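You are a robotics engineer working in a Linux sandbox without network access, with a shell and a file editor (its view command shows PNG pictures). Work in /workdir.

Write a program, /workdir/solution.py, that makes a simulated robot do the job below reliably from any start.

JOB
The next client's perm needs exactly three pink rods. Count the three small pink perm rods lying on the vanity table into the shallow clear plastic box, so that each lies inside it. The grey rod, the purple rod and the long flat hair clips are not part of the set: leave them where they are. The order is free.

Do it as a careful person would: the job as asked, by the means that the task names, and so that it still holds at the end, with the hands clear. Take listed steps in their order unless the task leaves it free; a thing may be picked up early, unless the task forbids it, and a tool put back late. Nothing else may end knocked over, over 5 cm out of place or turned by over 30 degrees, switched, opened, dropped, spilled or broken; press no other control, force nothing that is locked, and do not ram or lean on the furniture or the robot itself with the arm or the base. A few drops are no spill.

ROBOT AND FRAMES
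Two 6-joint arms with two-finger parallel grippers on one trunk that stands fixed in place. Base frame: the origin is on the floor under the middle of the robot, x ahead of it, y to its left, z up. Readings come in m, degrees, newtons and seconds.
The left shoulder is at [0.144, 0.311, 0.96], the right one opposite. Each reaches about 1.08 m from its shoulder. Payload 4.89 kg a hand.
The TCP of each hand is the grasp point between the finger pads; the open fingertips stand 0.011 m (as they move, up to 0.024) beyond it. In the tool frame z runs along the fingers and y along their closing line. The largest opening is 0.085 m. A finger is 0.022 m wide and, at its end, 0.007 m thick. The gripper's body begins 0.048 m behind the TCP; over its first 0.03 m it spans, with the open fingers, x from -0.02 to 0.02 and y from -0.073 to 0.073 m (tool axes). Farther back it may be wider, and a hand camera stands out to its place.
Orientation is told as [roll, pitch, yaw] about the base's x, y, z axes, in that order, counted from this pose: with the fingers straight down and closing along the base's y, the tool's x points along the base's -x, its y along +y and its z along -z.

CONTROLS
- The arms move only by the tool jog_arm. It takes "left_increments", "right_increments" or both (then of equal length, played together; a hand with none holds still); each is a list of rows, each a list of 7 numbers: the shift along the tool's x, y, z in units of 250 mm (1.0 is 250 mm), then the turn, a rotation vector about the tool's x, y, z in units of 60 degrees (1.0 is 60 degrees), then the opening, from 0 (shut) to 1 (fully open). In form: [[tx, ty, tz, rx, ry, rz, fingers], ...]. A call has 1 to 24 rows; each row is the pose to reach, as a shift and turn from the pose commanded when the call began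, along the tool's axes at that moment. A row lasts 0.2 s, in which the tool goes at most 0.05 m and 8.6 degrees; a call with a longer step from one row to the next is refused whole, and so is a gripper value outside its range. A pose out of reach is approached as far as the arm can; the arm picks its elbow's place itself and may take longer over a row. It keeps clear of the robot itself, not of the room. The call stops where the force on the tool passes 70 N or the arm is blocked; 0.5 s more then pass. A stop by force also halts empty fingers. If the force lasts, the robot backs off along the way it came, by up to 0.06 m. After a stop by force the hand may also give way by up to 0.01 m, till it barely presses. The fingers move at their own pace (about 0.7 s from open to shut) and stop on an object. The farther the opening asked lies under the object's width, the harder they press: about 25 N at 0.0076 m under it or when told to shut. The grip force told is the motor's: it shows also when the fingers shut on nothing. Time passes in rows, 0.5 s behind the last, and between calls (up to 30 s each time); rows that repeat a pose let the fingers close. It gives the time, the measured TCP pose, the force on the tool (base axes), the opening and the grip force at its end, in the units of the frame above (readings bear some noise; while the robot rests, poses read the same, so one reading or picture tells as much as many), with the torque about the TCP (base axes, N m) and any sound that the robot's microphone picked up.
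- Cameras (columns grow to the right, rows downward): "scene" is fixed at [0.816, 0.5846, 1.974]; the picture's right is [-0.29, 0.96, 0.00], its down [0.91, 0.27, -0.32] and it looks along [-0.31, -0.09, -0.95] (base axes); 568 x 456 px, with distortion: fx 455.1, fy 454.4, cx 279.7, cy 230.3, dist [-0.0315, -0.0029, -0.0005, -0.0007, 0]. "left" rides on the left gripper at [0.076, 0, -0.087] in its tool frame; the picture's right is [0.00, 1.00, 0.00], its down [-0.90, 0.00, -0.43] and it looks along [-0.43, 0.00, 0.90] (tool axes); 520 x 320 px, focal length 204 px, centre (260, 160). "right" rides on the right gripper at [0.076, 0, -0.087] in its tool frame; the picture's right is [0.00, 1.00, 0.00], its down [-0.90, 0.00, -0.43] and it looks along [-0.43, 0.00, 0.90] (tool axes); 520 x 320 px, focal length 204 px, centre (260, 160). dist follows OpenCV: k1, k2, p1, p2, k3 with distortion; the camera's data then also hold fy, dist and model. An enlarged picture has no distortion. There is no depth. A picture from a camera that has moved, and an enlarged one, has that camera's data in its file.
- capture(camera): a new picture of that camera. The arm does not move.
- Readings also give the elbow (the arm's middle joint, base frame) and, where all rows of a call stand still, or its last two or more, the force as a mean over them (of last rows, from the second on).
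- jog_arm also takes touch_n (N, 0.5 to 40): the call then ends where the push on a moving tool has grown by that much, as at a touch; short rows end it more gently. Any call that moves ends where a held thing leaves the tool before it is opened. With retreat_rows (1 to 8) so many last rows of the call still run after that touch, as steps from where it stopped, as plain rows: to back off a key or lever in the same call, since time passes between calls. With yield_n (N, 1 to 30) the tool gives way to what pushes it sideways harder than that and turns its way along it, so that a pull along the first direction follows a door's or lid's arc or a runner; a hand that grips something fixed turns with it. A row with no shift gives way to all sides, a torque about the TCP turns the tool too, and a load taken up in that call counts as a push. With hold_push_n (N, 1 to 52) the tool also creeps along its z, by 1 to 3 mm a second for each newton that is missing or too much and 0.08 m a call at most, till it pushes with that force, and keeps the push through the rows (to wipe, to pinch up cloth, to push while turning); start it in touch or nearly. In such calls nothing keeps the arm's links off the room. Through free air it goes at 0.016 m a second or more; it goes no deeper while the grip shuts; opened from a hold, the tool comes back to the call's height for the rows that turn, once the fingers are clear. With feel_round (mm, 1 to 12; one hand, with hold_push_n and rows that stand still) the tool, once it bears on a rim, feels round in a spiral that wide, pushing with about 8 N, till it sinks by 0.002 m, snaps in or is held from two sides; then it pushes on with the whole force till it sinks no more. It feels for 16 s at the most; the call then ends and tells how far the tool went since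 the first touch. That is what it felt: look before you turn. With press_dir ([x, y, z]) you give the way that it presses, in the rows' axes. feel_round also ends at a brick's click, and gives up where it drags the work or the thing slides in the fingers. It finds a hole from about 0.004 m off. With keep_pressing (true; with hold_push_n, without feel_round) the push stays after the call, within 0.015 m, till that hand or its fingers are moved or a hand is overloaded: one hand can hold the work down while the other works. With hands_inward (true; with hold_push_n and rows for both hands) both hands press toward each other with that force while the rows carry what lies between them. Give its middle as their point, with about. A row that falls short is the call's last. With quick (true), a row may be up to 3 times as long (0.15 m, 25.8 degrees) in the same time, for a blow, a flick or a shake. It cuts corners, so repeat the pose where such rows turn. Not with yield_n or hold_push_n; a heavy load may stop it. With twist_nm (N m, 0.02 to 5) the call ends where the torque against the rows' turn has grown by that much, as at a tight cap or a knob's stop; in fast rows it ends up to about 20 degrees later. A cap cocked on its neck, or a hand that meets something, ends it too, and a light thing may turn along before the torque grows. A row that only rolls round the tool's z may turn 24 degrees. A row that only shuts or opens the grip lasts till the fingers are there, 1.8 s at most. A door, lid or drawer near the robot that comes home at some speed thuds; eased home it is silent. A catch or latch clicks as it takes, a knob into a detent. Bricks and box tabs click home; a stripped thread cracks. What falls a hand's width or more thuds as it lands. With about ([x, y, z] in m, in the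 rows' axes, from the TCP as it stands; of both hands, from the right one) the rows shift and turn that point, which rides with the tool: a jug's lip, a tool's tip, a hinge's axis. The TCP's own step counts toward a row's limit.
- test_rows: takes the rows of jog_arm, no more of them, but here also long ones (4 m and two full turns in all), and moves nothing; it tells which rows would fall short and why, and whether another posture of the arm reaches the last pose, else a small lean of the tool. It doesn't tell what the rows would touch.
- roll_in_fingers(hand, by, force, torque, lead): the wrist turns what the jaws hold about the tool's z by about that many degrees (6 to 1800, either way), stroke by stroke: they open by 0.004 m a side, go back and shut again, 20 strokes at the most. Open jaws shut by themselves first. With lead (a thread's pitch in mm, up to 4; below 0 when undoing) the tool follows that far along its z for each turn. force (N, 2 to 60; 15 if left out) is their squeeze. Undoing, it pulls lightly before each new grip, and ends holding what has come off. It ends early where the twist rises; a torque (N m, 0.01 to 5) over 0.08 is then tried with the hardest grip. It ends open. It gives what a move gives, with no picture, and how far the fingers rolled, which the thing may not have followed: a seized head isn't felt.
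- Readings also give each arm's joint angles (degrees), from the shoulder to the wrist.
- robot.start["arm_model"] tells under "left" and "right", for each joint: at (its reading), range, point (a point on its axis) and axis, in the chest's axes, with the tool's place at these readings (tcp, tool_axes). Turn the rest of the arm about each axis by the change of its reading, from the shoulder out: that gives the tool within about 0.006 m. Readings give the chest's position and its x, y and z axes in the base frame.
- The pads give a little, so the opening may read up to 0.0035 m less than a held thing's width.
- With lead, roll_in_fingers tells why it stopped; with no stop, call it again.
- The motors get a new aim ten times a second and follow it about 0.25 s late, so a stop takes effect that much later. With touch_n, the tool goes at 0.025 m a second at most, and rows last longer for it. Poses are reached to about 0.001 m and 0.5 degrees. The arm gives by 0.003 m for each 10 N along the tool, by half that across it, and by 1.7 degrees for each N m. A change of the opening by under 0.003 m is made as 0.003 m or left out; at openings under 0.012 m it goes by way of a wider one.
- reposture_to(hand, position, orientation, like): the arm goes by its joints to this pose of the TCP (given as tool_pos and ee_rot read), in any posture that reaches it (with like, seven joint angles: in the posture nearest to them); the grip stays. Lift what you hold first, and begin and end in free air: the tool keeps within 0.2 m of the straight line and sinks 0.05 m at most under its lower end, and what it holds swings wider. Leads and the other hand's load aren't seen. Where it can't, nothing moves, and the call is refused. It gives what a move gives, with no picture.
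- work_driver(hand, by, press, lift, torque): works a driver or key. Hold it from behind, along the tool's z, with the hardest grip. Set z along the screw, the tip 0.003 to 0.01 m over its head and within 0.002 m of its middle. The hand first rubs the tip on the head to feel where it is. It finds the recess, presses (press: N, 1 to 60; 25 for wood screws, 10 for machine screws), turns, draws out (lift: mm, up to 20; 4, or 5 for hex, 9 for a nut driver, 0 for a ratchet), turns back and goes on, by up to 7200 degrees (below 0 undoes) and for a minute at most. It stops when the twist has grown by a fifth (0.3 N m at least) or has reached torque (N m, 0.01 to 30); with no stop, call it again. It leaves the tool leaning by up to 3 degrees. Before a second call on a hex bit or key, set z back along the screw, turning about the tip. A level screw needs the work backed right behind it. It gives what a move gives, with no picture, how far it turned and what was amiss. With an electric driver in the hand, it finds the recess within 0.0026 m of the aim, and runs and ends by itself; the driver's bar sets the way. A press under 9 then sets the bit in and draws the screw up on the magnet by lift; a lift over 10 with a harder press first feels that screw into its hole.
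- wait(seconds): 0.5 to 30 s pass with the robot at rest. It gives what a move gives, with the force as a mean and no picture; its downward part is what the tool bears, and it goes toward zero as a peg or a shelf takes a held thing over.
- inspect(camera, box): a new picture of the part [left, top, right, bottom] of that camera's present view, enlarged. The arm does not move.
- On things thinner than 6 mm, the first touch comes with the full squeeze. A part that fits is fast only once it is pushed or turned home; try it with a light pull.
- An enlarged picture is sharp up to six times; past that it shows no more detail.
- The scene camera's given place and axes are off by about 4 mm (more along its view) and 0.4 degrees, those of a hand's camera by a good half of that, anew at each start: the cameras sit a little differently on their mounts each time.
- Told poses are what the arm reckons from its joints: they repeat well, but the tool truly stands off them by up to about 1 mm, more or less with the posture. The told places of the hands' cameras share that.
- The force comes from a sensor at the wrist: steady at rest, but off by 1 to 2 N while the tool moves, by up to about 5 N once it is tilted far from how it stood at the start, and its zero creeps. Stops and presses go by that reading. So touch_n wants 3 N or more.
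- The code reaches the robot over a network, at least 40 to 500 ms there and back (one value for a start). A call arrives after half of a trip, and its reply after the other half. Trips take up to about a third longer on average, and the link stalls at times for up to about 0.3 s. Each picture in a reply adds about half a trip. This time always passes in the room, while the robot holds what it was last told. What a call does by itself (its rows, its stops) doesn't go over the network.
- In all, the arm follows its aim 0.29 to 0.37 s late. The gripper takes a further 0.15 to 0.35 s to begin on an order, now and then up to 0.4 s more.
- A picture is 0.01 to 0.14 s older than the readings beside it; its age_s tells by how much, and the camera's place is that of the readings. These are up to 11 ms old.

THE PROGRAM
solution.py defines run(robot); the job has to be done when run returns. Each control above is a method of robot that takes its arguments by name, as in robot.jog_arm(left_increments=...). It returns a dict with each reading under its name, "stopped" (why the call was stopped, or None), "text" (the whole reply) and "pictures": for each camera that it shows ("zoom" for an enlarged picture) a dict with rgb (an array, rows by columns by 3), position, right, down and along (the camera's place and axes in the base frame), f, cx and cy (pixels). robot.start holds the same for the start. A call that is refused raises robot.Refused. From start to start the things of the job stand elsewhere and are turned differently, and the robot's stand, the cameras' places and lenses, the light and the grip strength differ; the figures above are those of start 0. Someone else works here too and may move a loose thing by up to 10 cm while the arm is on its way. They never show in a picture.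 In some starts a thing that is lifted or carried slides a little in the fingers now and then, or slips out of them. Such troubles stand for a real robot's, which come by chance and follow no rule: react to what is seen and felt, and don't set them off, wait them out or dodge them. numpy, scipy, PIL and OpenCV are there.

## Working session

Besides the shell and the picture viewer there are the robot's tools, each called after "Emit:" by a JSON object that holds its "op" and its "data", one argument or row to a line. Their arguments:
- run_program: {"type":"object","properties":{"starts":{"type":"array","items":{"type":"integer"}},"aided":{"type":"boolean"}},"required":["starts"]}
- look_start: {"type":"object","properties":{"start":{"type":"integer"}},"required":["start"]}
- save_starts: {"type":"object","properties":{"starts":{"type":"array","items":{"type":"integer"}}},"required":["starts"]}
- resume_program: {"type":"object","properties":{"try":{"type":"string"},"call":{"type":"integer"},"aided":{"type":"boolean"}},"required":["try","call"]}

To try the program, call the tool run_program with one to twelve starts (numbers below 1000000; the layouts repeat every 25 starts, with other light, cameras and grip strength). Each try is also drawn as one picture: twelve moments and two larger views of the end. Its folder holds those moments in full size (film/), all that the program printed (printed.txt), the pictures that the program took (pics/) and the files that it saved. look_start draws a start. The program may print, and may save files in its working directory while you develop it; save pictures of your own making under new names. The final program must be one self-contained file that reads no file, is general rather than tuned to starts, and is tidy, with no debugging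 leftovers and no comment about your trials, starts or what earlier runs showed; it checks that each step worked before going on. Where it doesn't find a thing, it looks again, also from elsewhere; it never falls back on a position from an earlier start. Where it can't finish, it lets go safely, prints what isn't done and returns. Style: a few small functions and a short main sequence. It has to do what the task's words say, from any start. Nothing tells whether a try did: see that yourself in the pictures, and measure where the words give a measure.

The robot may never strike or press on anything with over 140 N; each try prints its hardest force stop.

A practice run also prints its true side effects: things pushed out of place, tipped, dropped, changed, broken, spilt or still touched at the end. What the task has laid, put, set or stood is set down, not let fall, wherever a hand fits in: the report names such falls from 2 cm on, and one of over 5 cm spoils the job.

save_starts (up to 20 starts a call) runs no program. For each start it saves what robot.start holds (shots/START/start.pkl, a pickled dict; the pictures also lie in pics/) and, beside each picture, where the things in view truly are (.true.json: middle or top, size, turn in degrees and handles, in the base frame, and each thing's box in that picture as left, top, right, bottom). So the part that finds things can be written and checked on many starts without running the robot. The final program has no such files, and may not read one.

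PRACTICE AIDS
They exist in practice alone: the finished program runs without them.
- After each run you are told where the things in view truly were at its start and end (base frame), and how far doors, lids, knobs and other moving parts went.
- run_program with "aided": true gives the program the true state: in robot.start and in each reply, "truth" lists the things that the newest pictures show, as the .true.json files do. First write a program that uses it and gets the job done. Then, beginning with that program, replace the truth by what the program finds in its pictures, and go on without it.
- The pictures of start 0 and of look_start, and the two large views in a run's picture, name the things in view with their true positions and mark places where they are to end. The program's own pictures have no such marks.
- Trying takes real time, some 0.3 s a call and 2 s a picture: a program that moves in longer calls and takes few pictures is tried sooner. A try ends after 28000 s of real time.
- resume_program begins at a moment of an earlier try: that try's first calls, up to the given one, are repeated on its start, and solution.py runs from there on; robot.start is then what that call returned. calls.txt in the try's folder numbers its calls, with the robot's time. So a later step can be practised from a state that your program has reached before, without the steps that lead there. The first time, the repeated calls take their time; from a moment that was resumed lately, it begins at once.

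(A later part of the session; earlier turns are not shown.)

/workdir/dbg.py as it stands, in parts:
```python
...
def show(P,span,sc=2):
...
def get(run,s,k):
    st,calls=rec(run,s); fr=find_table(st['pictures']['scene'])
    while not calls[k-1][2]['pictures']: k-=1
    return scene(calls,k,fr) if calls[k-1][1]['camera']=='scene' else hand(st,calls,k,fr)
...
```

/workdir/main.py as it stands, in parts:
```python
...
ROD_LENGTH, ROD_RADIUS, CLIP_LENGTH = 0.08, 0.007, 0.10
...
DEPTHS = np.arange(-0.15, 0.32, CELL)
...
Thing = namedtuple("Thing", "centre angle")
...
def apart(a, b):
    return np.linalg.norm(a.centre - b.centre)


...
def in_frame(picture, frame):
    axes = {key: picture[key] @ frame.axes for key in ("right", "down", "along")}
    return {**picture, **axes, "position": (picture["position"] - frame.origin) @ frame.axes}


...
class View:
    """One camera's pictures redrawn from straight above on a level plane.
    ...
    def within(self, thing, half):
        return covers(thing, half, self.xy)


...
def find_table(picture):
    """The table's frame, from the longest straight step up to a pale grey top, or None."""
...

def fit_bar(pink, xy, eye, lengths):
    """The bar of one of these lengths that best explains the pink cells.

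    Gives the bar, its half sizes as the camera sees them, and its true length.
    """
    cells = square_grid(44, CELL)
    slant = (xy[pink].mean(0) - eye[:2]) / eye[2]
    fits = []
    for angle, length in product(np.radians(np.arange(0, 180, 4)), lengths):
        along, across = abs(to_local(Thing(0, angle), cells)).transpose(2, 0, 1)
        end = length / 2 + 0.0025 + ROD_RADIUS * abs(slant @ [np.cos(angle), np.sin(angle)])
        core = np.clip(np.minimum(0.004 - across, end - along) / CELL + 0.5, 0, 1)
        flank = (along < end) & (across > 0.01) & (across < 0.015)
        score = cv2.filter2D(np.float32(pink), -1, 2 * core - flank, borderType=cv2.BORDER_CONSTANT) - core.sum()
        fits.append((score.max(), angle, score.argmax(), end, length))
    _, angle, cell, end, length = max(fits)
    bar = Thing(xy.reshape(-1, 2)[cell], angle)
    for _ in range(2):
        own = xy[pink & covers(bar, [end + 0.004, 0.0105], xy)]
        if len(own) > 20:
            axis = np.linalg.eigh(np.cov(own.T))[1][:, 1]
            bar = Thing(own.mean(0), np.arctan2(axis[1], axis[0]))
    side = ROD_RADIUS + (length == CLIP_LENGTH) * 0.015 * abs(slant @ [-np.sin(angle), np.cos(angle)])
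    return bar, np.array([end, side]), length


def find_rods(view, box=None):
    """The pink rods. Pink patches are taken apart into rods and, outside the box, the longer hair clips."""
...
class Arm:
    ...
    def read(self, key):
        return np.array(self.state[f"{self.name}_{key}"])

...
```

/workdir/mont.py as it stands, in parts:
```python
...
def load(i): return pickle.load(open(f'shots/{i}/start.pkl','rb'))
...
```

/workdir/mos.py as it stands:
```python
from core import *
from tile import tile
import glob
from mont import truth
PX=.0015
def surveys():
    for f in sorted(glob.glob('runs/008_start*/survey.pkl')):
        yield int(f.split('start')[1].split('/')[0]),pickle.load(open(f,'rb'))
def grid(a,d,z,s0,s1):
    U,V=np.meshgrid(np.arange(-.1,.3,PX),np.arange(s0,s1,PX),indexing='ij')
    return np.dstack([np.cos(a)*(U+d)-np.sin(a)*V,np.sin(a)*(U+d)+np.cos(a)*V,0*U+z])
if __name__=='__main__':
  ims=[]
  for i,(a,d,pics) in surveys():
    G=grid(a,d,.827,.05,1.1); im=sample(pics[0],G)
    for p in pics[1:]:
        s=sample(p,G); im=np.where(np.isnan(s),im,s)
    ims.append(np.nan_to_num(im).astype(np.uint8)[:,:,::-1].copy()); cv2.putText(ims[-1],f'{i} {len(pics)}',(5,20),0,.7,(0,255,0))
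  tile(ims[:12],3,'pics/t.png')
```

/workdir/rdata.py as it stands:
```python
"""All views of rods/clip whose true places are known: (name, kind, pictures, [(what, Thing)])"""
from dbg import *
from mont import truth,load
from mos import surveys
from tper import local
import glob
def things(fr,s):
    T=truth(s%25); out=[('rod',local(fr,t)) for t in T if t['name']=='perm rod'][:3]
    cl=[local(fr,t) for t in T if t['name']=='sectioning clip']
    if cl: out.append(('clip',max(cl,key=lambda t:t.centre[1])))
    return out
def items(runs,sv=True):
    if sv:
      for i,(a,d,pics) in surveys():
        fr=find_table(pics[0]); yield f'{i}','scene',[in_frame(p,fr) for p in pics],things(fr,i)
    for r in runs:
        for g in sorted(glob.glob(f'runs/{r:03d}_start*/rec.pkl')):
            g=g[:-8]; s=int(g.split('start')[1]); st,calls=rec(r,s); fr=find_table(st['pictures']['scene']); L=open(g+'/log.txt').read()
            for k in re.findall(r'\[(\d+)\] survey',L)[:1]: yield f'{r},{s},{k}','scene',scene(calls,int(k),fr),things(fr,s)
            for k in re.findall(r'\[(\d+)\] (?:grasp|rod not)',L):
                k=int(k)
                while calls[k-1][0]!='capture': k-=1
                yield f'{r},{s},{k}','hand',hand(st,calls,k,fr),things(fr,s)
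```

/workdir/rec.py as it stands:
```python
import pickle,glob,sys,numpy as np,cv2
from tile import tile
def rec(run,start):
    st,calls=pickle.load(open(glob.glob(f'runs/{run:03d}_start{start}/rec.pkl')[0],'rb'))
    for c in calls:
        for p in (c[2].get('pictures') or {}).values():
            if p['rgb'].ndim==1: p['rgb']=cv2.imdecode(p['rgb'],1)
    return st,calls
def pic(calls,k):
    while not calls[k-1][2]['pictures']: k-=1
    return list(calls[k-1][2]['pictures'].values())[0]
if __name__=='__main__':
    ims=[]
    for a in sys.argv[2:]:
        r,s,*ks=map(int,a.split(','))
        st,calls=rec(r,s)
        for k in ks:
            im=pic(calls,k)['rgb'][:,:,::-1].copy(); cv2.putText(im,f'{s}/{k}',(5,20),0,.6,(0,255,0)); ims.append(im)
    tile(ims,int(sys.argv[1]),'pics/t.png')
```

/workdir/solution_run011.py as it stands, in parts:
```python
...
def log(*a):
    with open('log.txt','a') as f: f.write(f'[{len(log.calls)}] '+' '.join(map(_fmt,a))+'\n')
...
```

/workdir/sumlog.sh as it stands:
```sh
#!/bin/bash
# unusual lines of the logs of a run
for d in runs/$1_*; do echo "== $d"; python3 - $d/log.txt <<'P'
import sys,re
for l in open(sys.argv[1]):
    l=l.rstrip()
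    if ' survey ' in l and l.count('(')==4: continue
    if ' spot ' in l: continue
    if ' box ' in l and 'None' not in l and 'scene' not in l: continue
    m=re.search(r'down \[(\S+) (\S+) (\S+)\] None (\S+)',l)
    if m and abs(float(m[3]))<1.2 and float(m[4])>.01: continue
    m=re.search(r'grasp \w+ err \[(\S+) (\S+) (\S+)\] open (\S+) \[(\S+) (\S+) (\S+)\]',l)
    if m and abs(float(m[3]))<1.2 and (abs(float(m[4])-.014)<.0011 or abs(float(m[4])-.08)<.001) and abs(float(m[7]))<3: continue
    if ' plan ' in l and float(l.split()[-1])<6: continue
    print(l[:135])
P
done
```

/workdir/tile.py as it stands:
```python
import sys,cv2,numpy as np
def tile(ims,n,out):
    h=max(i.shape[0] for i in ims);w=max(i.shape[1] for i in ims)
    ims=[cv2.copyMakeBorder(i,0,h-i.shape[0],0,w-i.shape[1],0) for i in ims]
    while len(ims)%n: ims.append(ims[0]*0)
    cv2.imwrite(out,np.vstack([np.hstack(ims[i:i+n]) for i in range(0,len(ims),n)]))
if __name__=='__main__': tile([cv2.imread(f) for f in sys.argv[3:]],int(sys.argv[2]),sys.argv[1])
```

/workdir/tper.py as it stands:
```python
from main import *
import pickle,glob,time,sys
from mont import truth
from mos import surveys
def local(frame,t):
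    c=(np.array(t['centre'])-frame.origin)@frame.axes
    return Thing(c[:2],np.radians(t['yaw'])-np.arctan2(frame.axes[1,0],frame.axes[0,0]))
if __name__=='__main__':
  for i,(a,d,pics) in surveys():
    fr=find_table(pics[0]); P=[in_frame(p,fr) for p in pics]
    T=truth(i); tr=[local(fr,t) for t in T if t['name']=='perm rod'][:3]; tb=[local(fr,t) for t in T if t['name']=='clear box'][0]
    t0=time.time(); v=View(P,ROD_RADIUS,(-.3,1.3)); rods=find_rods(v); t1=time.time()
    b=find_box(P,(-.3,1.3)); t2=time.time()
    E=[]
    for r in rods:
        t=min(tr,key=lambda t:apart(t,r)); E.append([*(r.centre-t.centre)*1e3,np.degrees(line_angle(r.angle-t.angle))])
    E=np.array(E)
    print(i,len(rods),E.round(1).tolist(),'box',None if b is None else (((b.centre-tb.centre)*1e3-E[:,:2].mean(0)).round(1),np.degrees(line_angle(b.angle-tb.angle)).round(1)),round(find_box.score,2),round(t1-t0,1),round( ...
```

```bash
cd /workdir && ./sumlog.sh 012; cat runs/012_start165/log.txt | cut -c1-170
```

```text
== runs/012_start165
[11] survey (0.072,0.579,-60) [(0.017,0.829,-76) (0.123,-1.019,88) (0.173,0.331,8) (0.189,0.255,42)] 0.4394
[34] survey (0.073,0.577,-60) [(0.051,0.612,32) (0.124,-1.020,88) (0.174,0.330,8) (0.190,0.254,42)] 0.4396
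[34] plan (0.124,-1.020,88) right skew/lean/roll [-48.0 40.0 0.0] 0.014 270.6
[38] strain
[50] survey (0.077,0.578,-60) [(0.056,0.612,33) (0.129,-1.020,88) (0.179,0.331,8) (0.195,0.254,42)] 0.4402
[60] down [0.8 0.7 1.2] None 0.014 [0.0 0.2 0.2]
[73] survey (0.072,0.577,-60) [(0.051,0.611,32) (0.092,0.540,31) (0.124,-1.021,88) (0.190,0.253,42)] 0.4416
[96] survey (0.072,0.577,-60) [(0.051,0.611,32) (0.068,0.579,31) (0.091,0.541,31) (0.124,-1.021,88)] 0.4418
== runs/012_start166
[8] plan (0.091,0.755,85) left skew/lean/roll [0.0 44.0 -44.0] 0.08 10.56
[14] grasp left err [0.7 0.2 0.4] open 0.0799 [-1.6 1.1 4.9] seen (0.096,0.755,85)
[38] STOP jog_arm stopped in row 4 (right hand): the force on the tool changed
[38] down [-0.5 0.4 3.1] stopped in row 4 (right hand): the force on the tool changed 0.014 [0.9 0.2 0.6]
== runs/012_start167
== runs/012_start168
== runs/012_start169
[10] plan (0.098,0.722,-11) left skew/lean/roll [8.0 36.6 -7.0] 0.014 6.378
== runs/012_start170
== runs/012_start171
[54] plan (0.048,0.168,-31) left skew/lean/roll [0.0 21.0 0.0] 0.014 6.917
== runs/012_start172
== runs/012_start173
== runs/012_start174
== runs/012_start175
[19] STOP jog_arm stopped in row 4 (left hand): the force on the tool changed
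[19] down [-0.1 -0.0 2.4] stopped in row 4 (left hand): the force on the tool changed  0.0141 [0.5 -0.7 1.3]
[11] survey (0.072,0.579,-60) [(0.017,0.829,-76) (0.123,-1.019,88) (0.173,0.331,8) (0.189,0.255,42)] 0.4394
[11] plan (0.017,0.829,-76) left skew/lean/roll [-8.0 27.8 -7.0] 0.014 4.447
[17] grasp left err [-0.2 0.4 0.5] open 0.0149 [-0.5 -0.7 0.0] seen (0.018,0.828,-76)
[19] spot [45.0 -0.0] [-90.0 8.0]
[20] box (0.073,0.577,-60) (0.072,0.576,-60) 0.2924
[21] down [0.1 -0.6 0.1] None 0.0143 [-0.1 -0.2 1.0]
[34] survey (0.073,0.577,-60) [(0.051,0.612,32) (0.124,-1.020,88) (0.174,0.330,8) (0.190,0.254,42)] 0.4396
[34] plan (0.124,-1.020,88) right skew/lean/roll [-48.0 40.0 0.0] 0.014 270.6
[38] strain
[50] survey (0.077,0.578,-60) [(0.056,0.612,33) (0.129,-1.020,88) (0.179,0.331,8) (0.195,0.254,42)] 0.4402
[50] plan (0.179,0.331,8) right skew/lean/roll [8.0 0.0 0.0] 0.014 0.8791
[56] grasp right err [0.4 0.7 0.6] open 0.014 [0.0 0.2 0.4] seen (0.174,0.329,7)
[58] spot [-45.0 0.0] [-90.0 0.0]
[59] box (0.072,0.577,-60) (0.072,0.577,-60) 0.4374
[60] down [0.8 0.7 1.2] None 0.014 [0.0 0.2 0.2]
[73] survey (0.072,0.577,-60) [(0.051,0.611,32) (0.092,0.540,31) (0.124,-1.021,88) (0.190,0.253,42)] 0.4416
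[73] plan (0.190,0.253,42) right skew/lean/roll [0.0 16.5 7.0] 0.014 5.782
[79] grasp right err [-0.1 -0.3 0.3] open 0.0143 [-0.5 0.3 0.2] seen (0.189,0.253,42)
[81] spot [0.0 0.0] [-90.0 -8.0]
[82] box (0.072,0.577,-60) (0.072,0.576,-60) 0.4252
[83] down [-0.3 0.0 0.4] None 0.0143 [-0.3 0.5 0.4]
[96] survey (0.072,0.577,-60) [(0.051,0.611,32) (0.068,0.579,31) (0.091,0.541,31) (0.124,-1.021,88)] 0.4418
```

View /workdir/runs/012_start165/film.png

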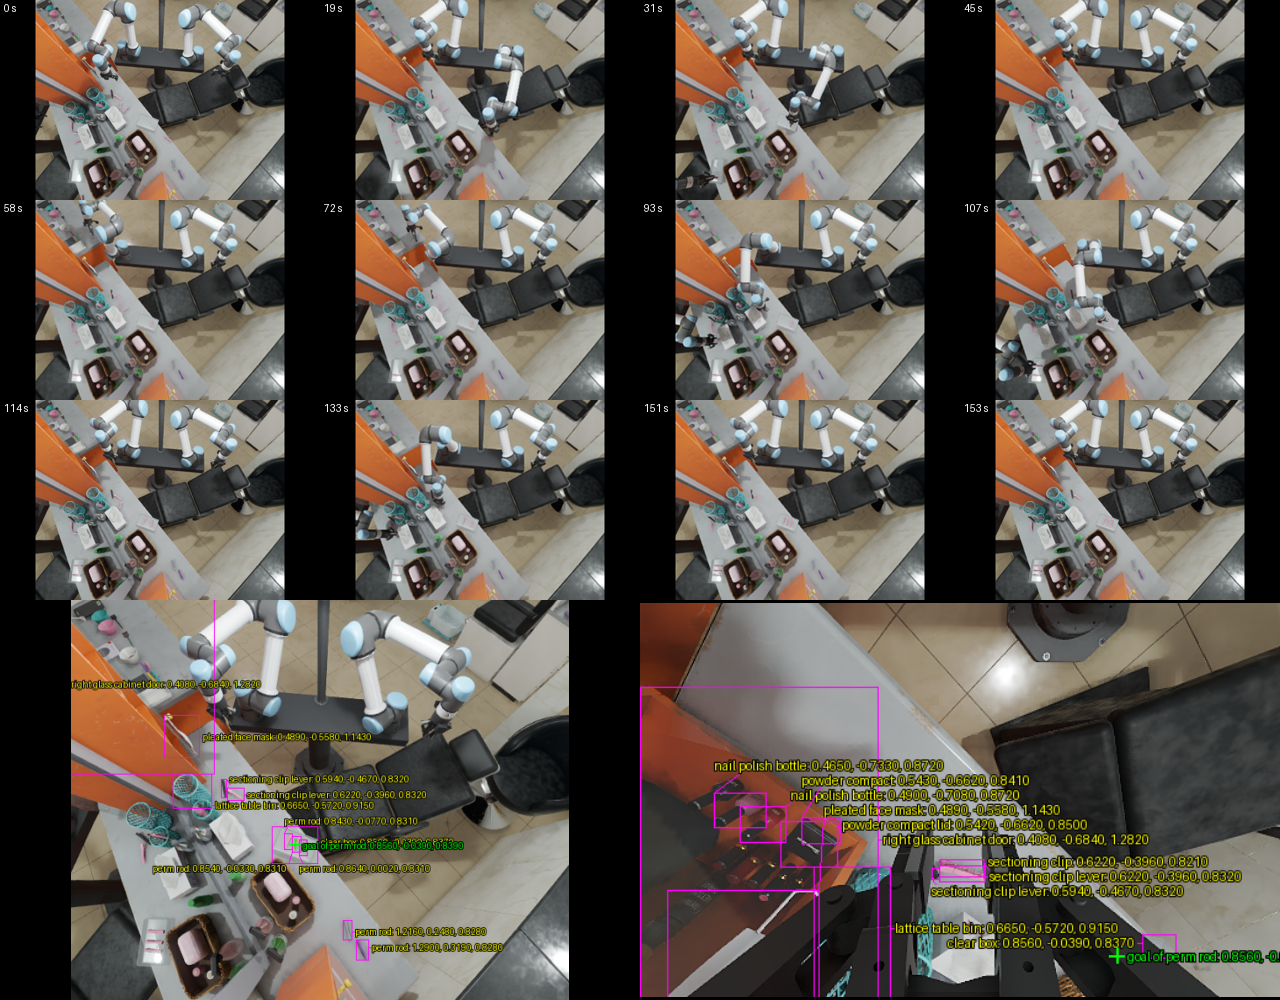

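```bash
cd /workdir && cat > wide.py <<'P'
from dbg import *
ims=[]
for a in sys.argv[1:]:
    r,s,k=map(int,a.split(','))
    im,v,rods=show(get(r,s,k),(-1.3,1.5),1); w=im.shape[1]//2
    ims+= [im[:,:w],im[:,w:]]
cv2.imwrite('pics/t.png',np.vstack(ims))
P
python3 wide.py 12,165,34 12,165,38 12,170,9
```

```text
(no output)
```

View /workdir/pics/t.png

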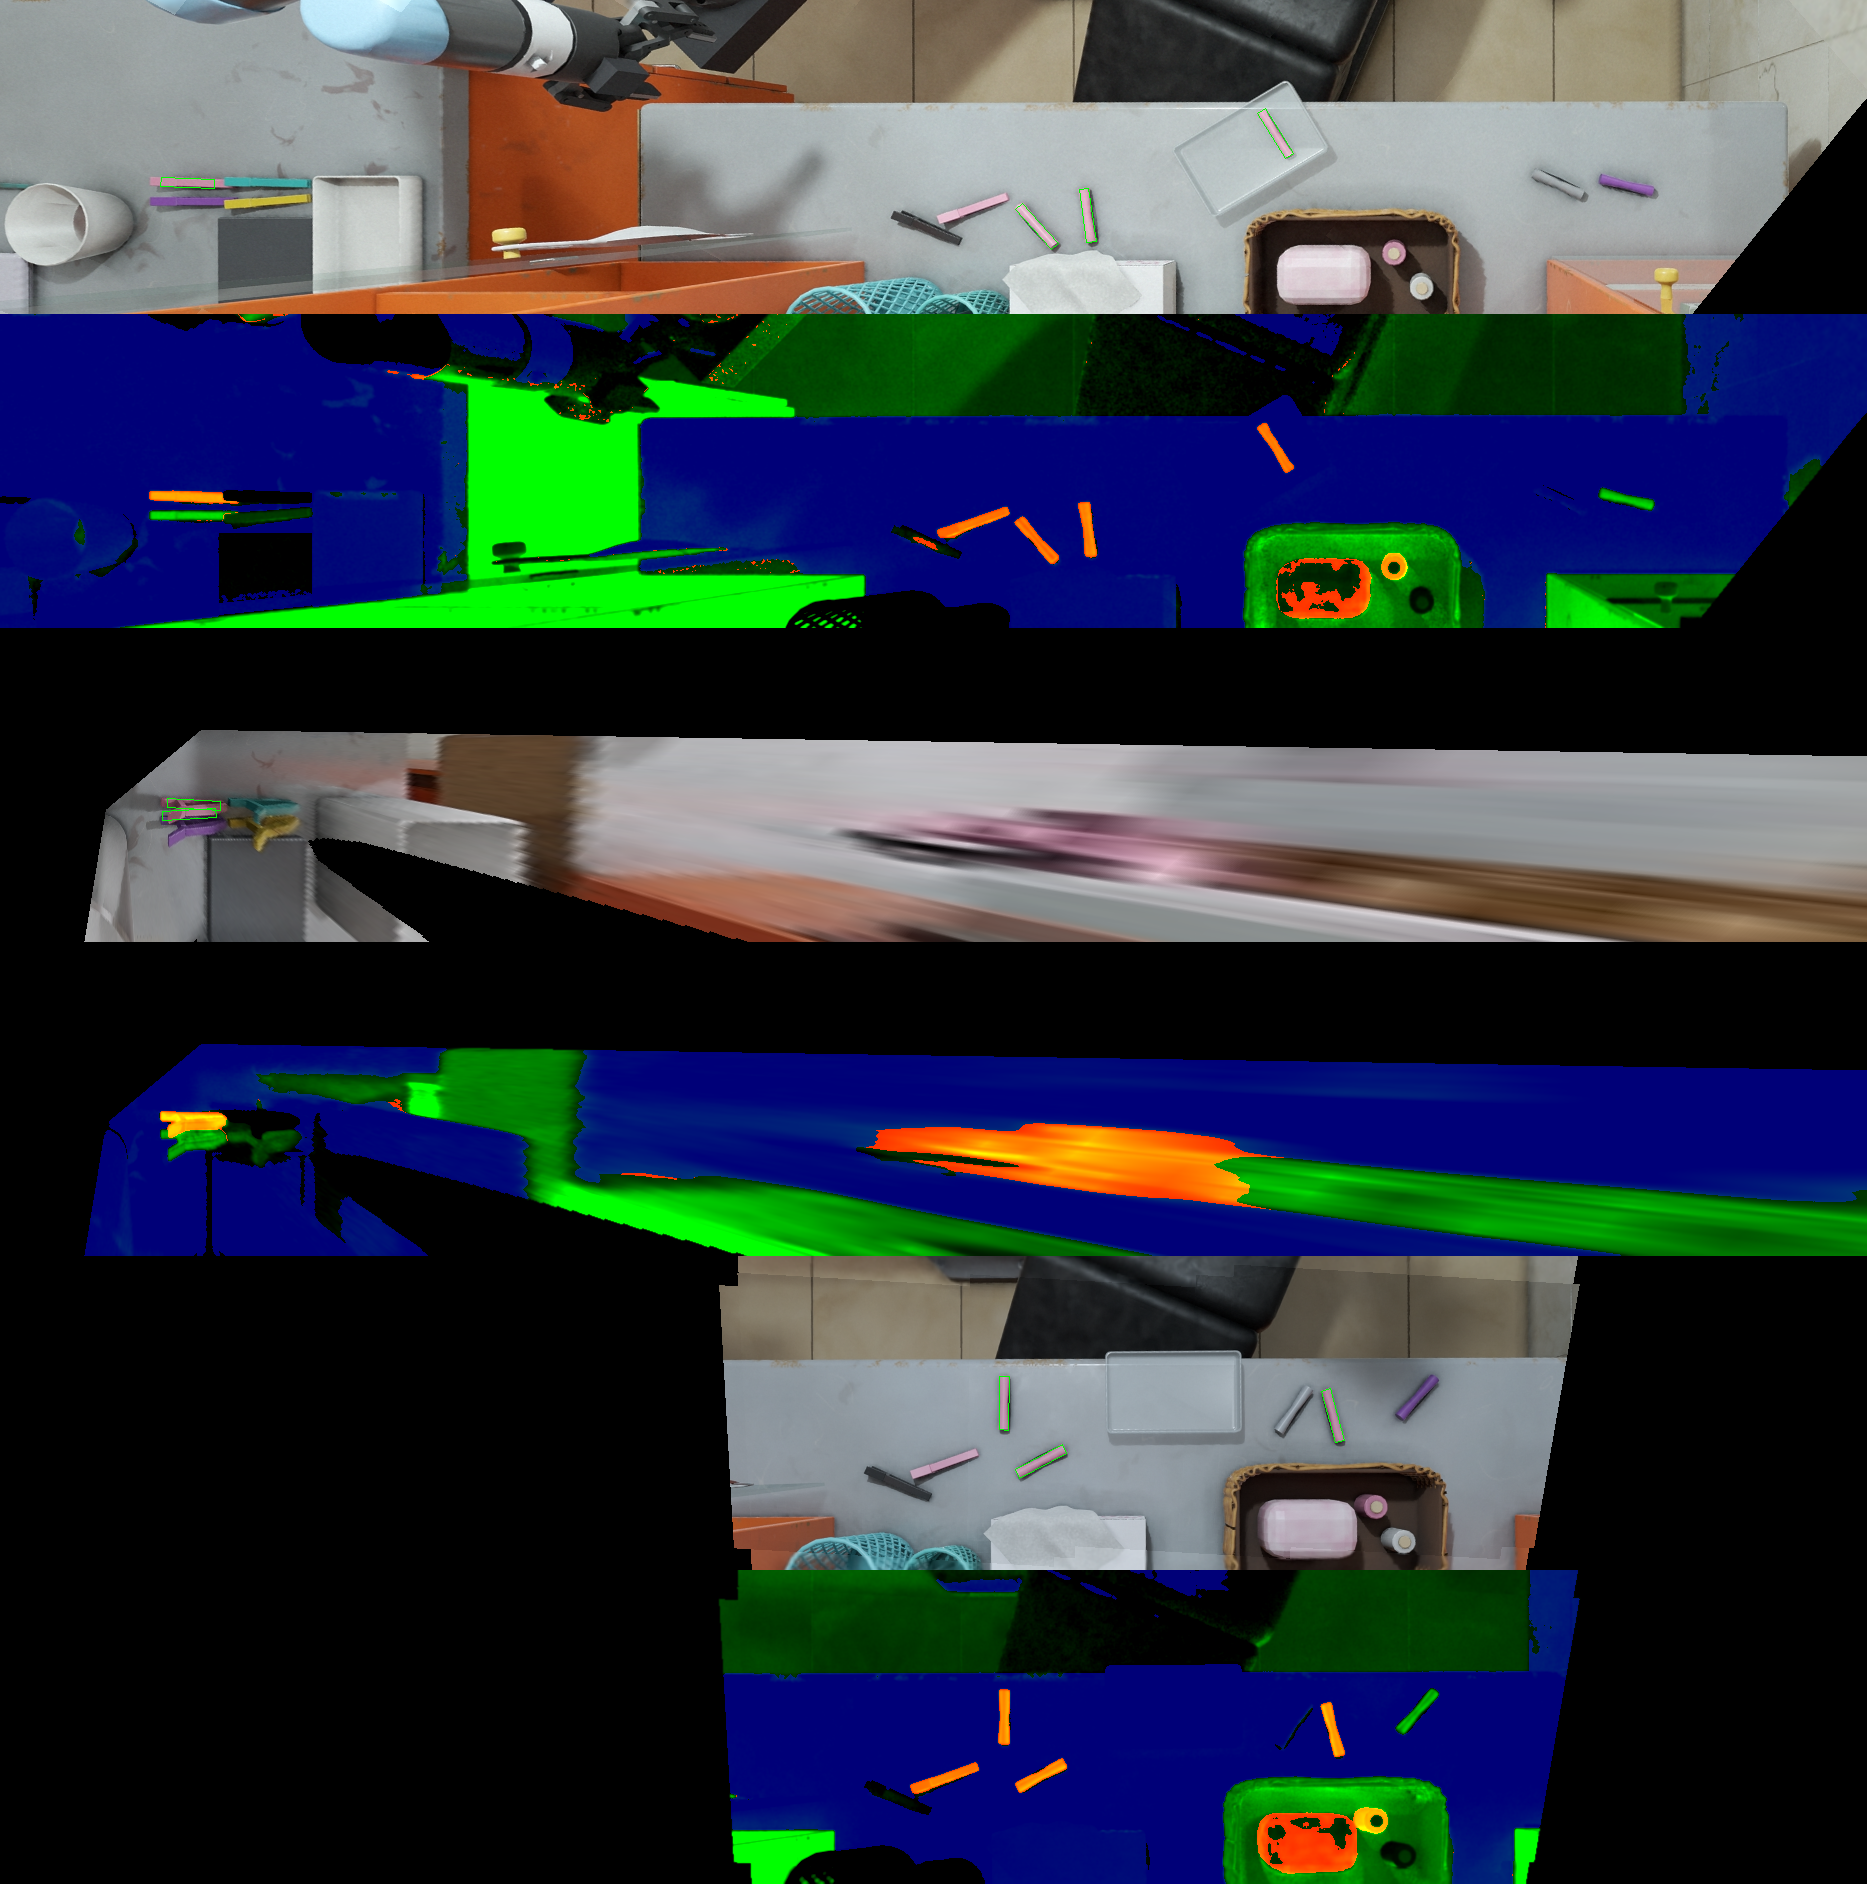

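```bash
cd /workdir && python3 - <<'P'
s=open('main.py').read()
s=s.replace('''def fit_bar(pink''','''def table_span(view):
    """The table's own stretch: of those between gaps that show floor or wood, the one with most front edge."""
    top, before = (DEPTHS > 0.005) & (DEPTHS < 0.06), DEPTHS < -0.03
    gaps = cv2.blur(np.float32(view.blue[top] < -0.12), (21, 1)).mean(0) > 0.7
    edge = view.bare[top].mean(0) - view.bare[before].mean(0)
    stretches = np.cumsum(gaps)
    y = view.y[0][(stretches == np.bincount(stretches, edge).argmax()) & view.seen[top].any(0)]
    return y[0] - 0.03, y[-1] + 0.03


def fit_bar(pink''',1)
open('main.py','w').write(s)
P
cat mont.py | head -30; ls shots | wc -l
cat > stest.py <<'P'
from rdata import *
import pickle,os
def go(n,p,fr):
    v=View([in_frame(p,fr)],ROD_RADIUS,(-1.3,1.5)); sp=table_span(v); 
    T=things(fr,n); c=[t for w,t in T if w=='clip']; y0=c[0].centre[1] if c else np.nan
    ys=[t.centre[1] for w,t in T if w=='rod']
    nb=v.bare[(DEPTHS>.02)&(DEPTHS<.1)][:,v.y[0]<y0-.8].mean()
    return f'{sp[0]-y0:.2f} {sp[1]-y0:.2f} (rods {min(ys)-y0:.2f} {max(ys)-y0:.2f}) nb {nb:.2f}'
for d in sorted(os.listdir('shots'),key=int):
    st=pickle.load(open(f'shots/{d}/start.pkl','rb')); p=st['pictures']['scene']; fr=find_table(p); print(d,go(int(d),p,fr))
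for g in sorted(glob.glob('runs/01[0-2]_start*/rec.pkl')):
    r=int(g[5:8]); s=int(g[:-8].split('start')[1]); st,calls=rec(r,s); fr=find_table(st['pictures']['scene'])
    print(s,go(s,st['pictures']['scene'],fr),'|',go(s,[c for c in calls if c[0]=='capture'][0][2]['pictures']['scene'],fr))
P
python3 stest.py 2>&1 | grep -v Warn
```

```text
import pickle,numpy as np,cv2,json,sys
def load(i): return pickle.load(open(f'shots/{i}/start.pkl','rb'))
def truth(i):
    d={}
    for c in ('scene','left','right'):
        for t in json.load(open(f'shots/{i}/pics/000_{c}.true.json'))['things']:
            d[(t['name'],tuple(t['centre']))]=t
    return list(d.values())
if __name__=='__main__':
    for g in range(2):
        ims=[load(i)['pictures']['scene']['rgb'] for i in range(g*6,g*6+6)]
        print([i.shape for i in ims])
        ims=[cv2.resize(i,(568,456)) for i in ims]
        m=np.vstack([np.hstack(ims[:3]),np.hstack(ims[3:])])
        cv2.imwrite(f'pics/m{g}.png',m[:,:,::-1])
    for i in range(12):
        s=load(i)
        print(i,s['left_tool_pos'],s['left_ee_rot'],s['right_tool_pos'],s['right_ee_rot'],s['pictures']['scene']['position'],s['chest position'])
        for t in truth(i):
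            if t['name'] in('perm rod','clear box','sectioning clip','wicker basket'): print('    ',t['name'],t['centre'],t['size'],t['yaw'])
65
0 -0.46 1.17 (rods 0.10 0.49) nb 0.00
1 -0.54 1.15 (rods 0.18 0.54) nb 0.00
2 -0.47 1.16 (rods 0.01 0.59) nb 0.00
3 -0.54 1.32 (rods 0.11 0.54) nb 0.62
4 -0.90 1.31 (rods -0.00 0.55) nb 0.06
5 -0.53 1.07 (rods 0.02 0.73) nb 0.00
6 -0.47 0.99 (rods 0.08 0.59) nb 0.00
7 -0.56 1.10 (rods 0.11 0.52) nb 0.42
8 -0.34 1.31 (rods 0.18 0.53) nb 0.00
9 -0.65 0.89 (rods 0.03 0.68) nb 0.00
10 -0.17 1.32 (rods 0.26 0.68) nb 0.00
11 -0.56 1.22 (rods 0.12 0.70) nb 0.00
12 -0.19 1.42 (rods 0.01 0.61) nb 0.00
13 -0.31 1.21 (rods 0.16 0.65) nb 0.00
14 -0.45 1.10 (rods 0.08 0.70) nb 0.00
15 -0.35 1.29 (rods 0.09 0.67) nb 0.00
16 -0.46 1.24 (rods 0.09 0.54) nb 0.00
17 -0.41 1.16 (rods 0.11 0.59) nb 0.00
18 -0.25 1.06 (rods 0.19 0.59) nb 0.00
19 -0.53 1.09 (rods -0.06 0.51) nb 0.00
20 -0.37 0.97 (rods 0.09 0.58) nb 0.00
21 -0.55 1.06 (rods -0.05 0.61) nb 0.00
22 -0.59 1.32 (rods -0.00 0.52) nb 0.23
23 -0.79 0.96 (rods 0.00 0.49) nb 0.00
24 -0.43 1.16 (rods 0.05 0.53) nb 0.00
25 -0.33 1.16 (rods 0.10 0.49) nb 0.00
26 -0.23 1.33 (rods 0.18 0.54) nb 0.00
27 -0.67 1.22 (rods 0.01 0.59) nb 0.19
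28 -0.49 1.03 (rods 0.11 0.54) nb 0.00
29 -0.54 1.32 (rods -0.00 0.55) nb 0.25
30 -0.53 1.15 (rods 0.02 0.73) nb 0.00
31 -0.33 1.00 (rods 0.08 0.59) nb 0.00
32 -0.54 1.19 (rods 0.11 0.52) nb 0.00
33 -0.55 1.21 (rods 0.18 0.53) nb 0.00
34 -0.54 1.00 (rods 0.03 0.69) nb 0.00
35 -0.41 1.27 (rods 0.26 0.68) nb 0.00
36 -0.47 1.09 (rods 0.12 0.70) nb 0.00
37 -0.52 1.40 (rods 0.01 0.61) nb 0.00
38 -0.69 1.37 (rods 0.15 0.65) nb 0.13
39 -0.51 1.04 (rods 0.08 0.70) nb 0.00
40 -0.57 1.26 (rods 0.09 0.67) nb 0.00
41 -0.53 1.21 (rods 0.09 0.54) nb 0.00
42 -0.39 1.05 (rods 0.11 0.60) nb 0.00
43 -0.36 1.06 (rods 0.19 0.59) nb 0.00
44 -0.55 1.10 (rods -0.06 0.51) nb 0.00
45 -0.30 0.95 (rods 0.09 0.58) nb 0.00
46 -0.61 1.08 (rods -0.05 0.61) nb 0.00
47 -0.48 1.13 (rods -0.00 0.52) nb 0.00
48 -0.46 1.00 (rods 0.00 0.49) nb 0.00
49 -0.52 1.21 (rods 0.05 0.53) nb 0.00
50 -0.32 1.16 (rods 0.10 0.49) nb 0.00
51 -0.43 1.20 (rods 0.18 0.54) nb 0.00
52 -0.51 1.15 (rods 0.01 0.59) nb 0.64
53 -0.55 1.03 (rods 0.11 0.54) nb 0.00
54 -0.53 1.32 (rods -0.00 0.55) nb 0.85
55 -0.63 1.00 (rods 0.02 0.73) nb 0.00
56 -0.54 1.11 (rods 0.08 0.59) nb 0.00
57 -0.34 1.12 (rods 0.11 0.52) nb 0.00
58 -0.23 1.27 (rods 0.18 0.53) nb 0.00
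59 -0.51 0.99 (rods 0.03 0.68) nb 0.00
60 -0.53 1.24 (rods 0.26 0.68) nb 0.00
61 -0.84 1.21 (rods 0.12 0.70) nb 0.01
62 -0.54 1.20 (rods 0.01 0.61) nb 0.00
63 -0.73 1.19 (rods 0.16 0.65) nb 0.00
64 -0.56 1.09 (rods 0.08 0.70) nb 0.97
111 -0.48 1.34 (rods 0.12 0.70) nb 0.00 | -0.48 1.34 (rods 0.12 0.70) nb 0.00
114 -0.64 1.17 (rods 0.08 0.70) nb 0.19 | -0.54 1.17 (rods 0.08 0.70) nb 0.19
128 -0.67 1.20 (rods 0.11 0.54) nb 0.00 | -0.54 1.20 (rods 0.11 0.54) nb 0.00
130 -0.94 1.14 (rods 0.02 0.73) nb 0.16 | -0.52 1.14 (rods 0.02 0.73) nb 0.16
151 -0.30 1.33 (rods 0.18 0.54) nb 0.00 | -0.30 1.33 (rods 0.18 0.54) nb 0.00
152 -0.60 1.18 (rods 0.01 0.59) nb 0.00 | -0.60 1.18 (rods 0.01 0.59) nb 0.00
154 -0.46 1.02 (rods -0.00 0.55) nb 0.00 | -0.46 1.02 (rods -0.00 0.55) nb 0.00
156 -0.54 1.36 (rods 0.08 0.59) nb 0.06 | -0.54 1.36 (rods 0.08 0.59) nb 0.06
157 -0.54 1.33 (rods 0.11 0.52) nb 0.00 | -0.54 1.33 (rods 0.11 0.52) nb 0.00
158 -0.41 1.20 (rods 0.18 0.53) nb 0.00 | -0.41 1.20 (rods 0.18 0.53) nb 0.00
159 -0.36 1.37 (rods 0.03 0.68) nb 0.00 | -0.36 1.37 (rods 0.03 0.68) nb 0.00
160 -0.52 1.16 (rods 0.26 0.68) nb 0.00 | -0.52 1.16 (rods 0.26 0.68) nb 0.00
162 -0.37 1.22 (rods 0.01 0.61) nb 0.00 | -0.37 1.22 (rods 0.01 0.61) nb 0.00
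163 -0.59 1.28 (rods 0.15 0.65) nb 0.00 | -0.53 1.28 (rods 0.15 0.65) nb 0.00
165 -1.49 1.36 (rods 0.09 0.67) nb 0.98 | -0.54 1.36 (rods 0.09 0.67) nb 1.00
166 -0.41 1.24 (rods 0.09 0.54) nb 0.00 | -0.41 1.24 (rods 0.09 0.54) nb 0.00
167 -0.50 1.07 (rods 0.11 0.59) nb 0.00 | -0.50 1.07 (rods 0.11 0.59) nb 0.00
168 -0.29 1.06 (rods 0.19 0.59) nb 0.00 | -0.29 1.06 (rods 0.19 0.59) nb 0.00
169 -0.56 1.17 (rods -0.06 0.51) nb 0.32 | -0.53 1.17 (rods -0.06 0.51) nb 0.32
170 -0.33 0.95 (rods 0.09 0.58) nb 0.00 | -0.33 0.95 (rods 0.09 0.58) nb 0.00
171 -0.59 1.08 (rods -0.05 0.61) nb 0.45 | -0.55 1.08 (rods -0.05 0.61) nb 0.54
172 -1.01 1.07 (rods -0.00 0.52) nb 0.10 | -0.52 1.07 (rods -0.00 0.52) nb 0.27
173 -0.55 1.21 (rods 0.00 0.49) nb 0.00 | -0.55 1.21 (rods 0.00 0.49) nb 0.00
174 -0.38 1.17 (rods 0.05 0.53) nb 0.00 | -0.38 1.17 (rods 0.05 0.53) nb 0.00
175 -0.47 1.18 (rods 0.10 0.50) nb 0.00 | -0.47 1.18 (rods 0.10 0.50) nb 0.00
```

```bash
cd /workdir && cut -c1-170 runs/011_start154/log.txt; echo; cut -c1-170 runs/009_start103/log.txt; echo; cut -c1-170 runs/009_start100/log.txt
```

```text
[8] survey (0.089,0.532,-25) [(0.059,0.759,-67) (0.062,0.208,88) (0.126,0.375,12)] 0.2791
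[8] plan (0.059,0.759,-67) left skew/lean/roll [0.0 27.0 -27.0] 0.08 7.14
[14] grasp left err [0.4 0.1 0.2] open 0.0809 [-1.5 -1.1 1.1] seen (0.062,0.766,-70)
[16] spot [15.0 13.0] [0.0 8.0]
[17] box (0.092,0.540,-25) None 0.07264
[20] scene box None 0.03213 [(0.128,0.383,12)]
[32] survey (0.092,0.540,-25) [(0.055,0.766,-67) (0.064,0.216,88) (0.129,0.383,12)] 0.285
[32] plan (0.129,0.383,12) right skew/lean/roll [0.0 0.0 0.0] 0.014 0.5819
[38] grasp right err [0.2 0.7 0.1] open 0.0135 [-0.4 0.0 0.5] seen (0.136,0.381,13)
[40] spot [-45.0 -0.0] [90.0 0.0]
[41] box (0.099,0.538,-25) (0.095,0.536,-25) 0.1951
[42] down [-0.0 -0.0 -0.1] None 0.0135 [-0.3 -0.3 -0.2]
[52] survey (0.099,0.538,-25) [(0.062,0.764,-67) (0.071,0.214,88) (0.141,0.518,64)] 0.2973
[52] plan (0.071,0.214,88) right skew/lean/roll [0.0 8.0 0.0] 0.014 2.392
[58] grasp right err [-0.0 -0.3 0.1] open 0.0139 [-0.5 0.1 -0.3] seen (0.069,0.216,89)
[60] spot [30.0 13.0] [0.0 0.0]
[61] box (0.097,0.540,-25) (0.096,0.538,-24) 0.1868
[62] down [-0.1 0.2 0.5] None 0.0139 [-1.1 0.5 0.4]
[72] survey (0.097,0.540,-25) [(0.065,0.543,-19) (0.060,0.767,-67) (0.139,0.520,64)] 0.3014
[72] plan (0.060,0.767,-67) left skew/lean/roll [0.0 27.0 -27.0] 0.08 9.59
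[78] grasp left err [-0.2 0.3 -0.5] open 0.0805 [-1.9 -0.4 -1.6] seen (0.055,0.765,-64)
[80] spot [30.0 -13.0] [0.0 8.0]
[81] box (0.091,0.539,-25) (0.095,0.534,-25) 0.0985
[82] down [0.1 0.4 0.4] None 0.0805 [-0.8 -0.9 -0.1]
[92] survey (0.091,0.539,-25) [(0.059,0.541,-19) (0.068,0.565,-27) (0.133,0.518,64)] 0.2967

[8] survey (0.074,0.536,-8) [(0.046,0.319,-25) (0.046,0.754,56) (0.183,0.414,-83)] 0.6238
[8] plan (0.046,0.754,56) left skew/lean/roll [0.0 17.0 -8.0] 0.014 2.29
[14] grasp left err [-0.7 0.6 -0.3] open 0.014 [0.5 0.3 0.5] seen (0.041,0.752,56)
[17] box (0.068,0.533,-8) (0.066,0.534,-8) 0.602 spot [15.0 -13.0]
[18] down [-0.1 -0.2 0.5] None 0.014 [0.1 0.5 0.2]
[28] survey (0.068,0.533,-8) [(0.041,0.317,-25) (0.054,0.545,-8) (0.178,0.412,-83)] 0.6196
[28] plan (0.178,0.412,-83) right skew/lean/roll [0.0 17.0 -15.0] 0.014 5.975
[34] grasp right err [0.1 0.1 0.2] open 0 [-0.3 -0.1 10.9] seen (0.178,0.407,-85)
[34] lost at lift 0 None
[44] survey (0.069,0.529,-8) [(0.041,0.312,-25) (0.054,0.540,-8) (0.186,0.409,-85)] 0.6192
[44] plan (0.041,0.312,-25) right skew/lean/roll [0.0 0.0 0.0] 0.014 1.342
[50] grasp right err [0.3 0.0 -0.3] open 0.0137 [-0.4 0.1 0.8] seen (0.039,0.317,-25)
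[53] box (0.066,0.534,-8) (0.069,0.530,-8) 0.5086 spot [-60.0 0.0]
[54] down [-0.1 -0.9 0.5] None 0.0137 [0.1 -0.2 1.1]
[64] survey (0.066,0.534,-8) [(0.052,0.545,-8) (0.121,0.525,82) (0.184,0.414,-85)] 0.6257
[64] plan (0.184,0.414,-85) right skew/lean/roll [0.0 8.0 -8.0] 0.08 23.83
[70] grasp right err [-0.4 -0.0 -0.1] open 0.0799 [0.2 0.3 0.7] seen (0.181,0.413,-84)
[73] box (0.063,0.533,-8) (0.069,0.528,-8) 0.403 spot [15.0 26.0]
[75] box (0.069,0.528,-8) (0.069,0.529,-8) 0.5095 spot [30.0 13.0]
[76] STOP jog_arm stopped in row 4 (right hand): the force on the tool changed by as much as was asked; the commanded pose now lies on the row's line, as far along as t
[76] down [-0.5 0.4 2.0] stopped in row 4 (right hand): the force on the tool changed by as much as was asked; the commanded pose now lies on the row's line, as far along
[86] survey (0.063,0.533,-8) [(0.032,0.522,-8) (0.049,0.544,-7) (0.118,0.524,82)] 0.6235

[9] survey (0.089,0.430,11) [(0.078,0.211,40) (0.090,0.607,83) (0.172,0.280,-7)] 0.417
[9] plan (0.172,0.280,-7) left skew/lean/roll [0.0 0.0 0.0] 0.014 0.5408
[15] grasp left err [-0.2 -0.3 0.1] open 0.0141 [-0.2 -0.1 0.5] seen (0.161,0.278,-7)
[18] box (0.077,0.428,11) (0.072,0.421,11) 0.2878 spot [30.0 -13.0]
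[20] box (0.072,0.421,11) (0.090,0.425,11) 0.2972 spot [30.0 0.0]
[22] box (0.090,0.425,11) (0.068,0.420,11) 0.2809 spot [15.0 0.0]
[24] box (0.068,0.420,11) (0.086,0.424,11) 0.2917 spot [30.0 0.0]
[26] box (0.086,0.424,11) (0.077,0.422,11) 0.2841 spot [15.0 0.0]
[28] down [-0.2 0.9 0.1] None 0.0136 [-0.1 0.3 0.9]
[40] survey (0.077,0.428,11) [(0.066,0.208,40) (0.078,0.605,83) (0.160,0.274,-7)] 0.4137
[40] plan (0.078,0.605,83) left skew/lean/roll [0.0 8.0 -8.0] 0.014 1.538
[46] grasp left err [0.2 0.0 0.8] open 0.0144 [-0.2 0.5 1.1] seen (0.074,0.607,84)
[49] box (0.073,0.430,11) (0.102,0.428,12) 0.293 spot [30.0 13.0]
[51] box (0.102,0.428,12) (0.092,0.426,12) 0.2902 spot [-0.0 13.0]
[53] box (0.092,0.426,12) (0.104,0.428,11) 0.2846 spot [15.0 13.0]
[55] box (0.104,0.428,11) (0.102,0.428,12) 0.2907 spot [0.0 13.0]
[56] STOP jog_arm stopped in row 4 (left hand): the force on the tool changed by as much as was asked; the commanded pose now lies on the row's line, as far along as th
[56] down [0.1 0.1 1.4] stopped in row 4 (left hand): the force on the tool changed by as much as was asked; the commanded pose now lies on the row's line, as far along a
[67] survey (0.049,0.425,11) [(0.062,0.210,40) (0.099,0.437,12) (0.157,0.276,-7)] 0.4248
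[67] plan (0.062,0.210,40) left skew/lean/roll [0.0 0.0 0.0] 0.014 1.081
[73] grasp left err [-0.7 0.0 -0.3] open 0.0136 [0.0 0.7 0.9] seen (0.065,0.209,40)
[76] box (0.051,0.424,11) (0.050,0.416,11) 0.5076 spot [-15.0 -13.0]
[78] box (0.050,0.416,11) (0.050,0.416,11) 0.4639 spot [-15.0 -13.0]
[79] down [-0.3 -0.4 0.3] None 0.0136 [-0.3 0.4 0.1]
[90] survey (0.075,0.429,11) [(0.037,0.395,11) (0.101,0.436,12) (0.158,0.275,-7)] 0.4291
[90] plan (0.158,0.275,-7) left skew/lean/roll [16.0 0.0 0.0] 0.014 3.231
[96] grasp left err [-0.3 0.0 0.6] open 0.016 [-0.2 0.1 0.4] seen (0.161,0.274,-7)
[99] box (0.078,0.427,11) (0.050,0.416,12) 0.4881 spot [-45.0 13.0]
[101] box (0.050,0.416,12) (0.048,0.417,12) 0.452 spot [-30.0 26.0]
[102] down [0.1 -0.0 0.6] None 0.016 [-0.2 0.7 -0.1]
[113] survey (0.054,0.423,11) [(0.014,0.434,12) (0.039,0.394,11) (0.103,0.434,12)] 0.4327
```

```bash
cd /workdir && cat > kstat.py <<'P'
from rdata import *
A={'scene':[],'hand':[]};B={'scene':[],'hand':[]}
for n,k,P,T in items([10,11,12]):
    v=View(P,ROD_RADIUS,(-.2,1.0))
    for r in find_rods(v):
        core=v.within(r,[.035,.003]); ring=v.seen&v.bare&v.within(r,[.06,.025])&~v.within(r,[.045,.012])
        A[k].append((np.median(v.bright[core]),np.median(v.bright[core])-np.median(v.bright[ring]),np.median(v.red[core]),np.median(v.blue[core])/np.median(v.red[core])))
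    c=[t for w,t in T if w=='clip']
    if c:
        t=Thing(c[0].centre+[.03,-.07],c[0].angle-np.pi/4); m=v.within(t,[.04,.012])&v.seen
        if m.sum()>500:
            m&=v.bright<np.percentile(v.bright[m],35); B[k].append((np.median(v.bright[m]),np.median(v.red[m]),v.pink[m].mean()))
for k in A: print(k,len(A[k]),'\n',np.percentile(A[k],[0,2,50,98,100],axis=0).round(2),'\nblack',len(B[k]),'\n',np.percentile(B[k],[0,50,90,100],axis=0).round(2))
P
time python3 kstat.py
```

```text
scene 111 
 [[-0.3  -0.01  0.17  0.25]
 [-0.2   0.02  0.21  0.33]
 [ 0.06  0.1   0.27  0.37]
 [ 0.12  0.17  0.4   0.39]
 [ 0.15  0.19  0.45  0.4 ]] 
black 36 
 [[-1.16 -0.08  0.  ]
 [-0.98  0.02  0.  ]
 [-0.94  0.07  0.15]
 [-0.83  0.1   0.41]]
hand 92 
 [[-0.76 -0.75  0.21  0.23]
 [-0.62 -0.37  0.24  0.26]
 [-0.17  0.04  0.37  0.36]
 [ 0.09  0.23  0.48  0.42]
 [ 0.14  0.38  0.49  0.43]] 
black 13 
 [[-1.68 -0.18  0.  ]
 [-1.26  0.02  0.19]
 [-1.11  0.1   0.36]
 [-1.09  0.15  0.39]]
real	1m46.034s
user	1m45.082s
sys	0m1.603s
```

```bash
cd /workdir && cat > estat.py <<'P'
from rdata import *
E=[]
for i,(a,d,pics) in surveys():
    fr=find_table(pics[0]); P=[in_frame(p,fr) for p in pics]; T=[t for w,t in things(fr,i) if w=='rod']
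    E.append(max(min(apart(r,t) for t in T) for r in find_rods(View(P,ROD_RADIUS,(-.2,1.)))))
for g in sorted(glob.glob('runs/01[0-2]_start*/log.txt')):
    s=int(g.split('start')[1].split('/')[0]); st,_=pickle.load(open(g[:-7]+'rec.pkl','rb')); fr=find_table(st['pictures']['scene']); T=[t for w,t in things(fr,s) if w=='rod']
    l=[l for l in open(g) if ' survey ' in l][0]; R=[np.array(list(map(float,m))) for m in re.findall(r'\((-?[\d.]+),(-?[\d.]+),',l)][1:]
    E.append(max(min(np.linalg.norm(r-t.centre) for r in R) for t in T))
print(np.sort(np.array(E)*1e3).round(1))
P
sed -i '1a import pickle' estat.py; python3 estat.py; grep -h ' plan ' runs/01[0-2]*/log.txt | awk '{print $NF}' | sort -g | tail -8; cat tplan.py | head -40
```

```text
[ 1.9  2.   3.1  3.7  3.7  3.9  4.4  4.5  5.2  5.2  5.3  5.7  6.   6.7
  6.9  7.2  7.3  7.4  7.4  7.5  8.1  8.4  8.7  9.   9.1  9.3  9.6  9.7
 10.4 10.6 11.6 12.1 14.1 15.  15.1 16.2 17. ]
11.21
11.68
13.06
13.8
14.07
22.95
33.37
270.6
import main,sys
from tper import *
from mont import load
class Fake:
    def __init__(s,st): s.start=st
for i,(a,d,pics) in surveys():
    fr=find_table(pics[0]); P=[in_frame(p,fr) for p in pics]
    job=Job(Fake(load(i)),fr)
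    v=View(P,ROD_RADIUS,job.span); rods=find_rods(v); tb=local(fr,[t for t in truth(i) if t['name']=='clear box'][0])
    for r in rods:
        t=time.time(); ob=Obstacles(v,tb,[o for o in rods if o is not r],r)
        arm,g=plan_move(job.arms,job.grasps,r,tb,ob,np.zeros)
        c,pl=plan_spot(arm,g,grasp_place(g,r),tb,ob,np.zeros)
        p,R=tool_poses(g,grasp_place(g,r))
        print(i,r.centre.round(2),round(np.degrees(line_angle(r.angle))),arm.name,np.degrees([g.skew,np.arccos(-g.turn[2,2]),g.roll,arm.roll(p,R)]).round(),g.width,'slack %.3f cost %.1f spot %.1f'%(arm.slack(p,R[:,2]),plan_move.cost,c),to_local(tb,pl[:2]).round(3),np.degrees([line_angle(pl[3]-tb.angle),pl[4]]).round(),round(time.time()-t,1))
```

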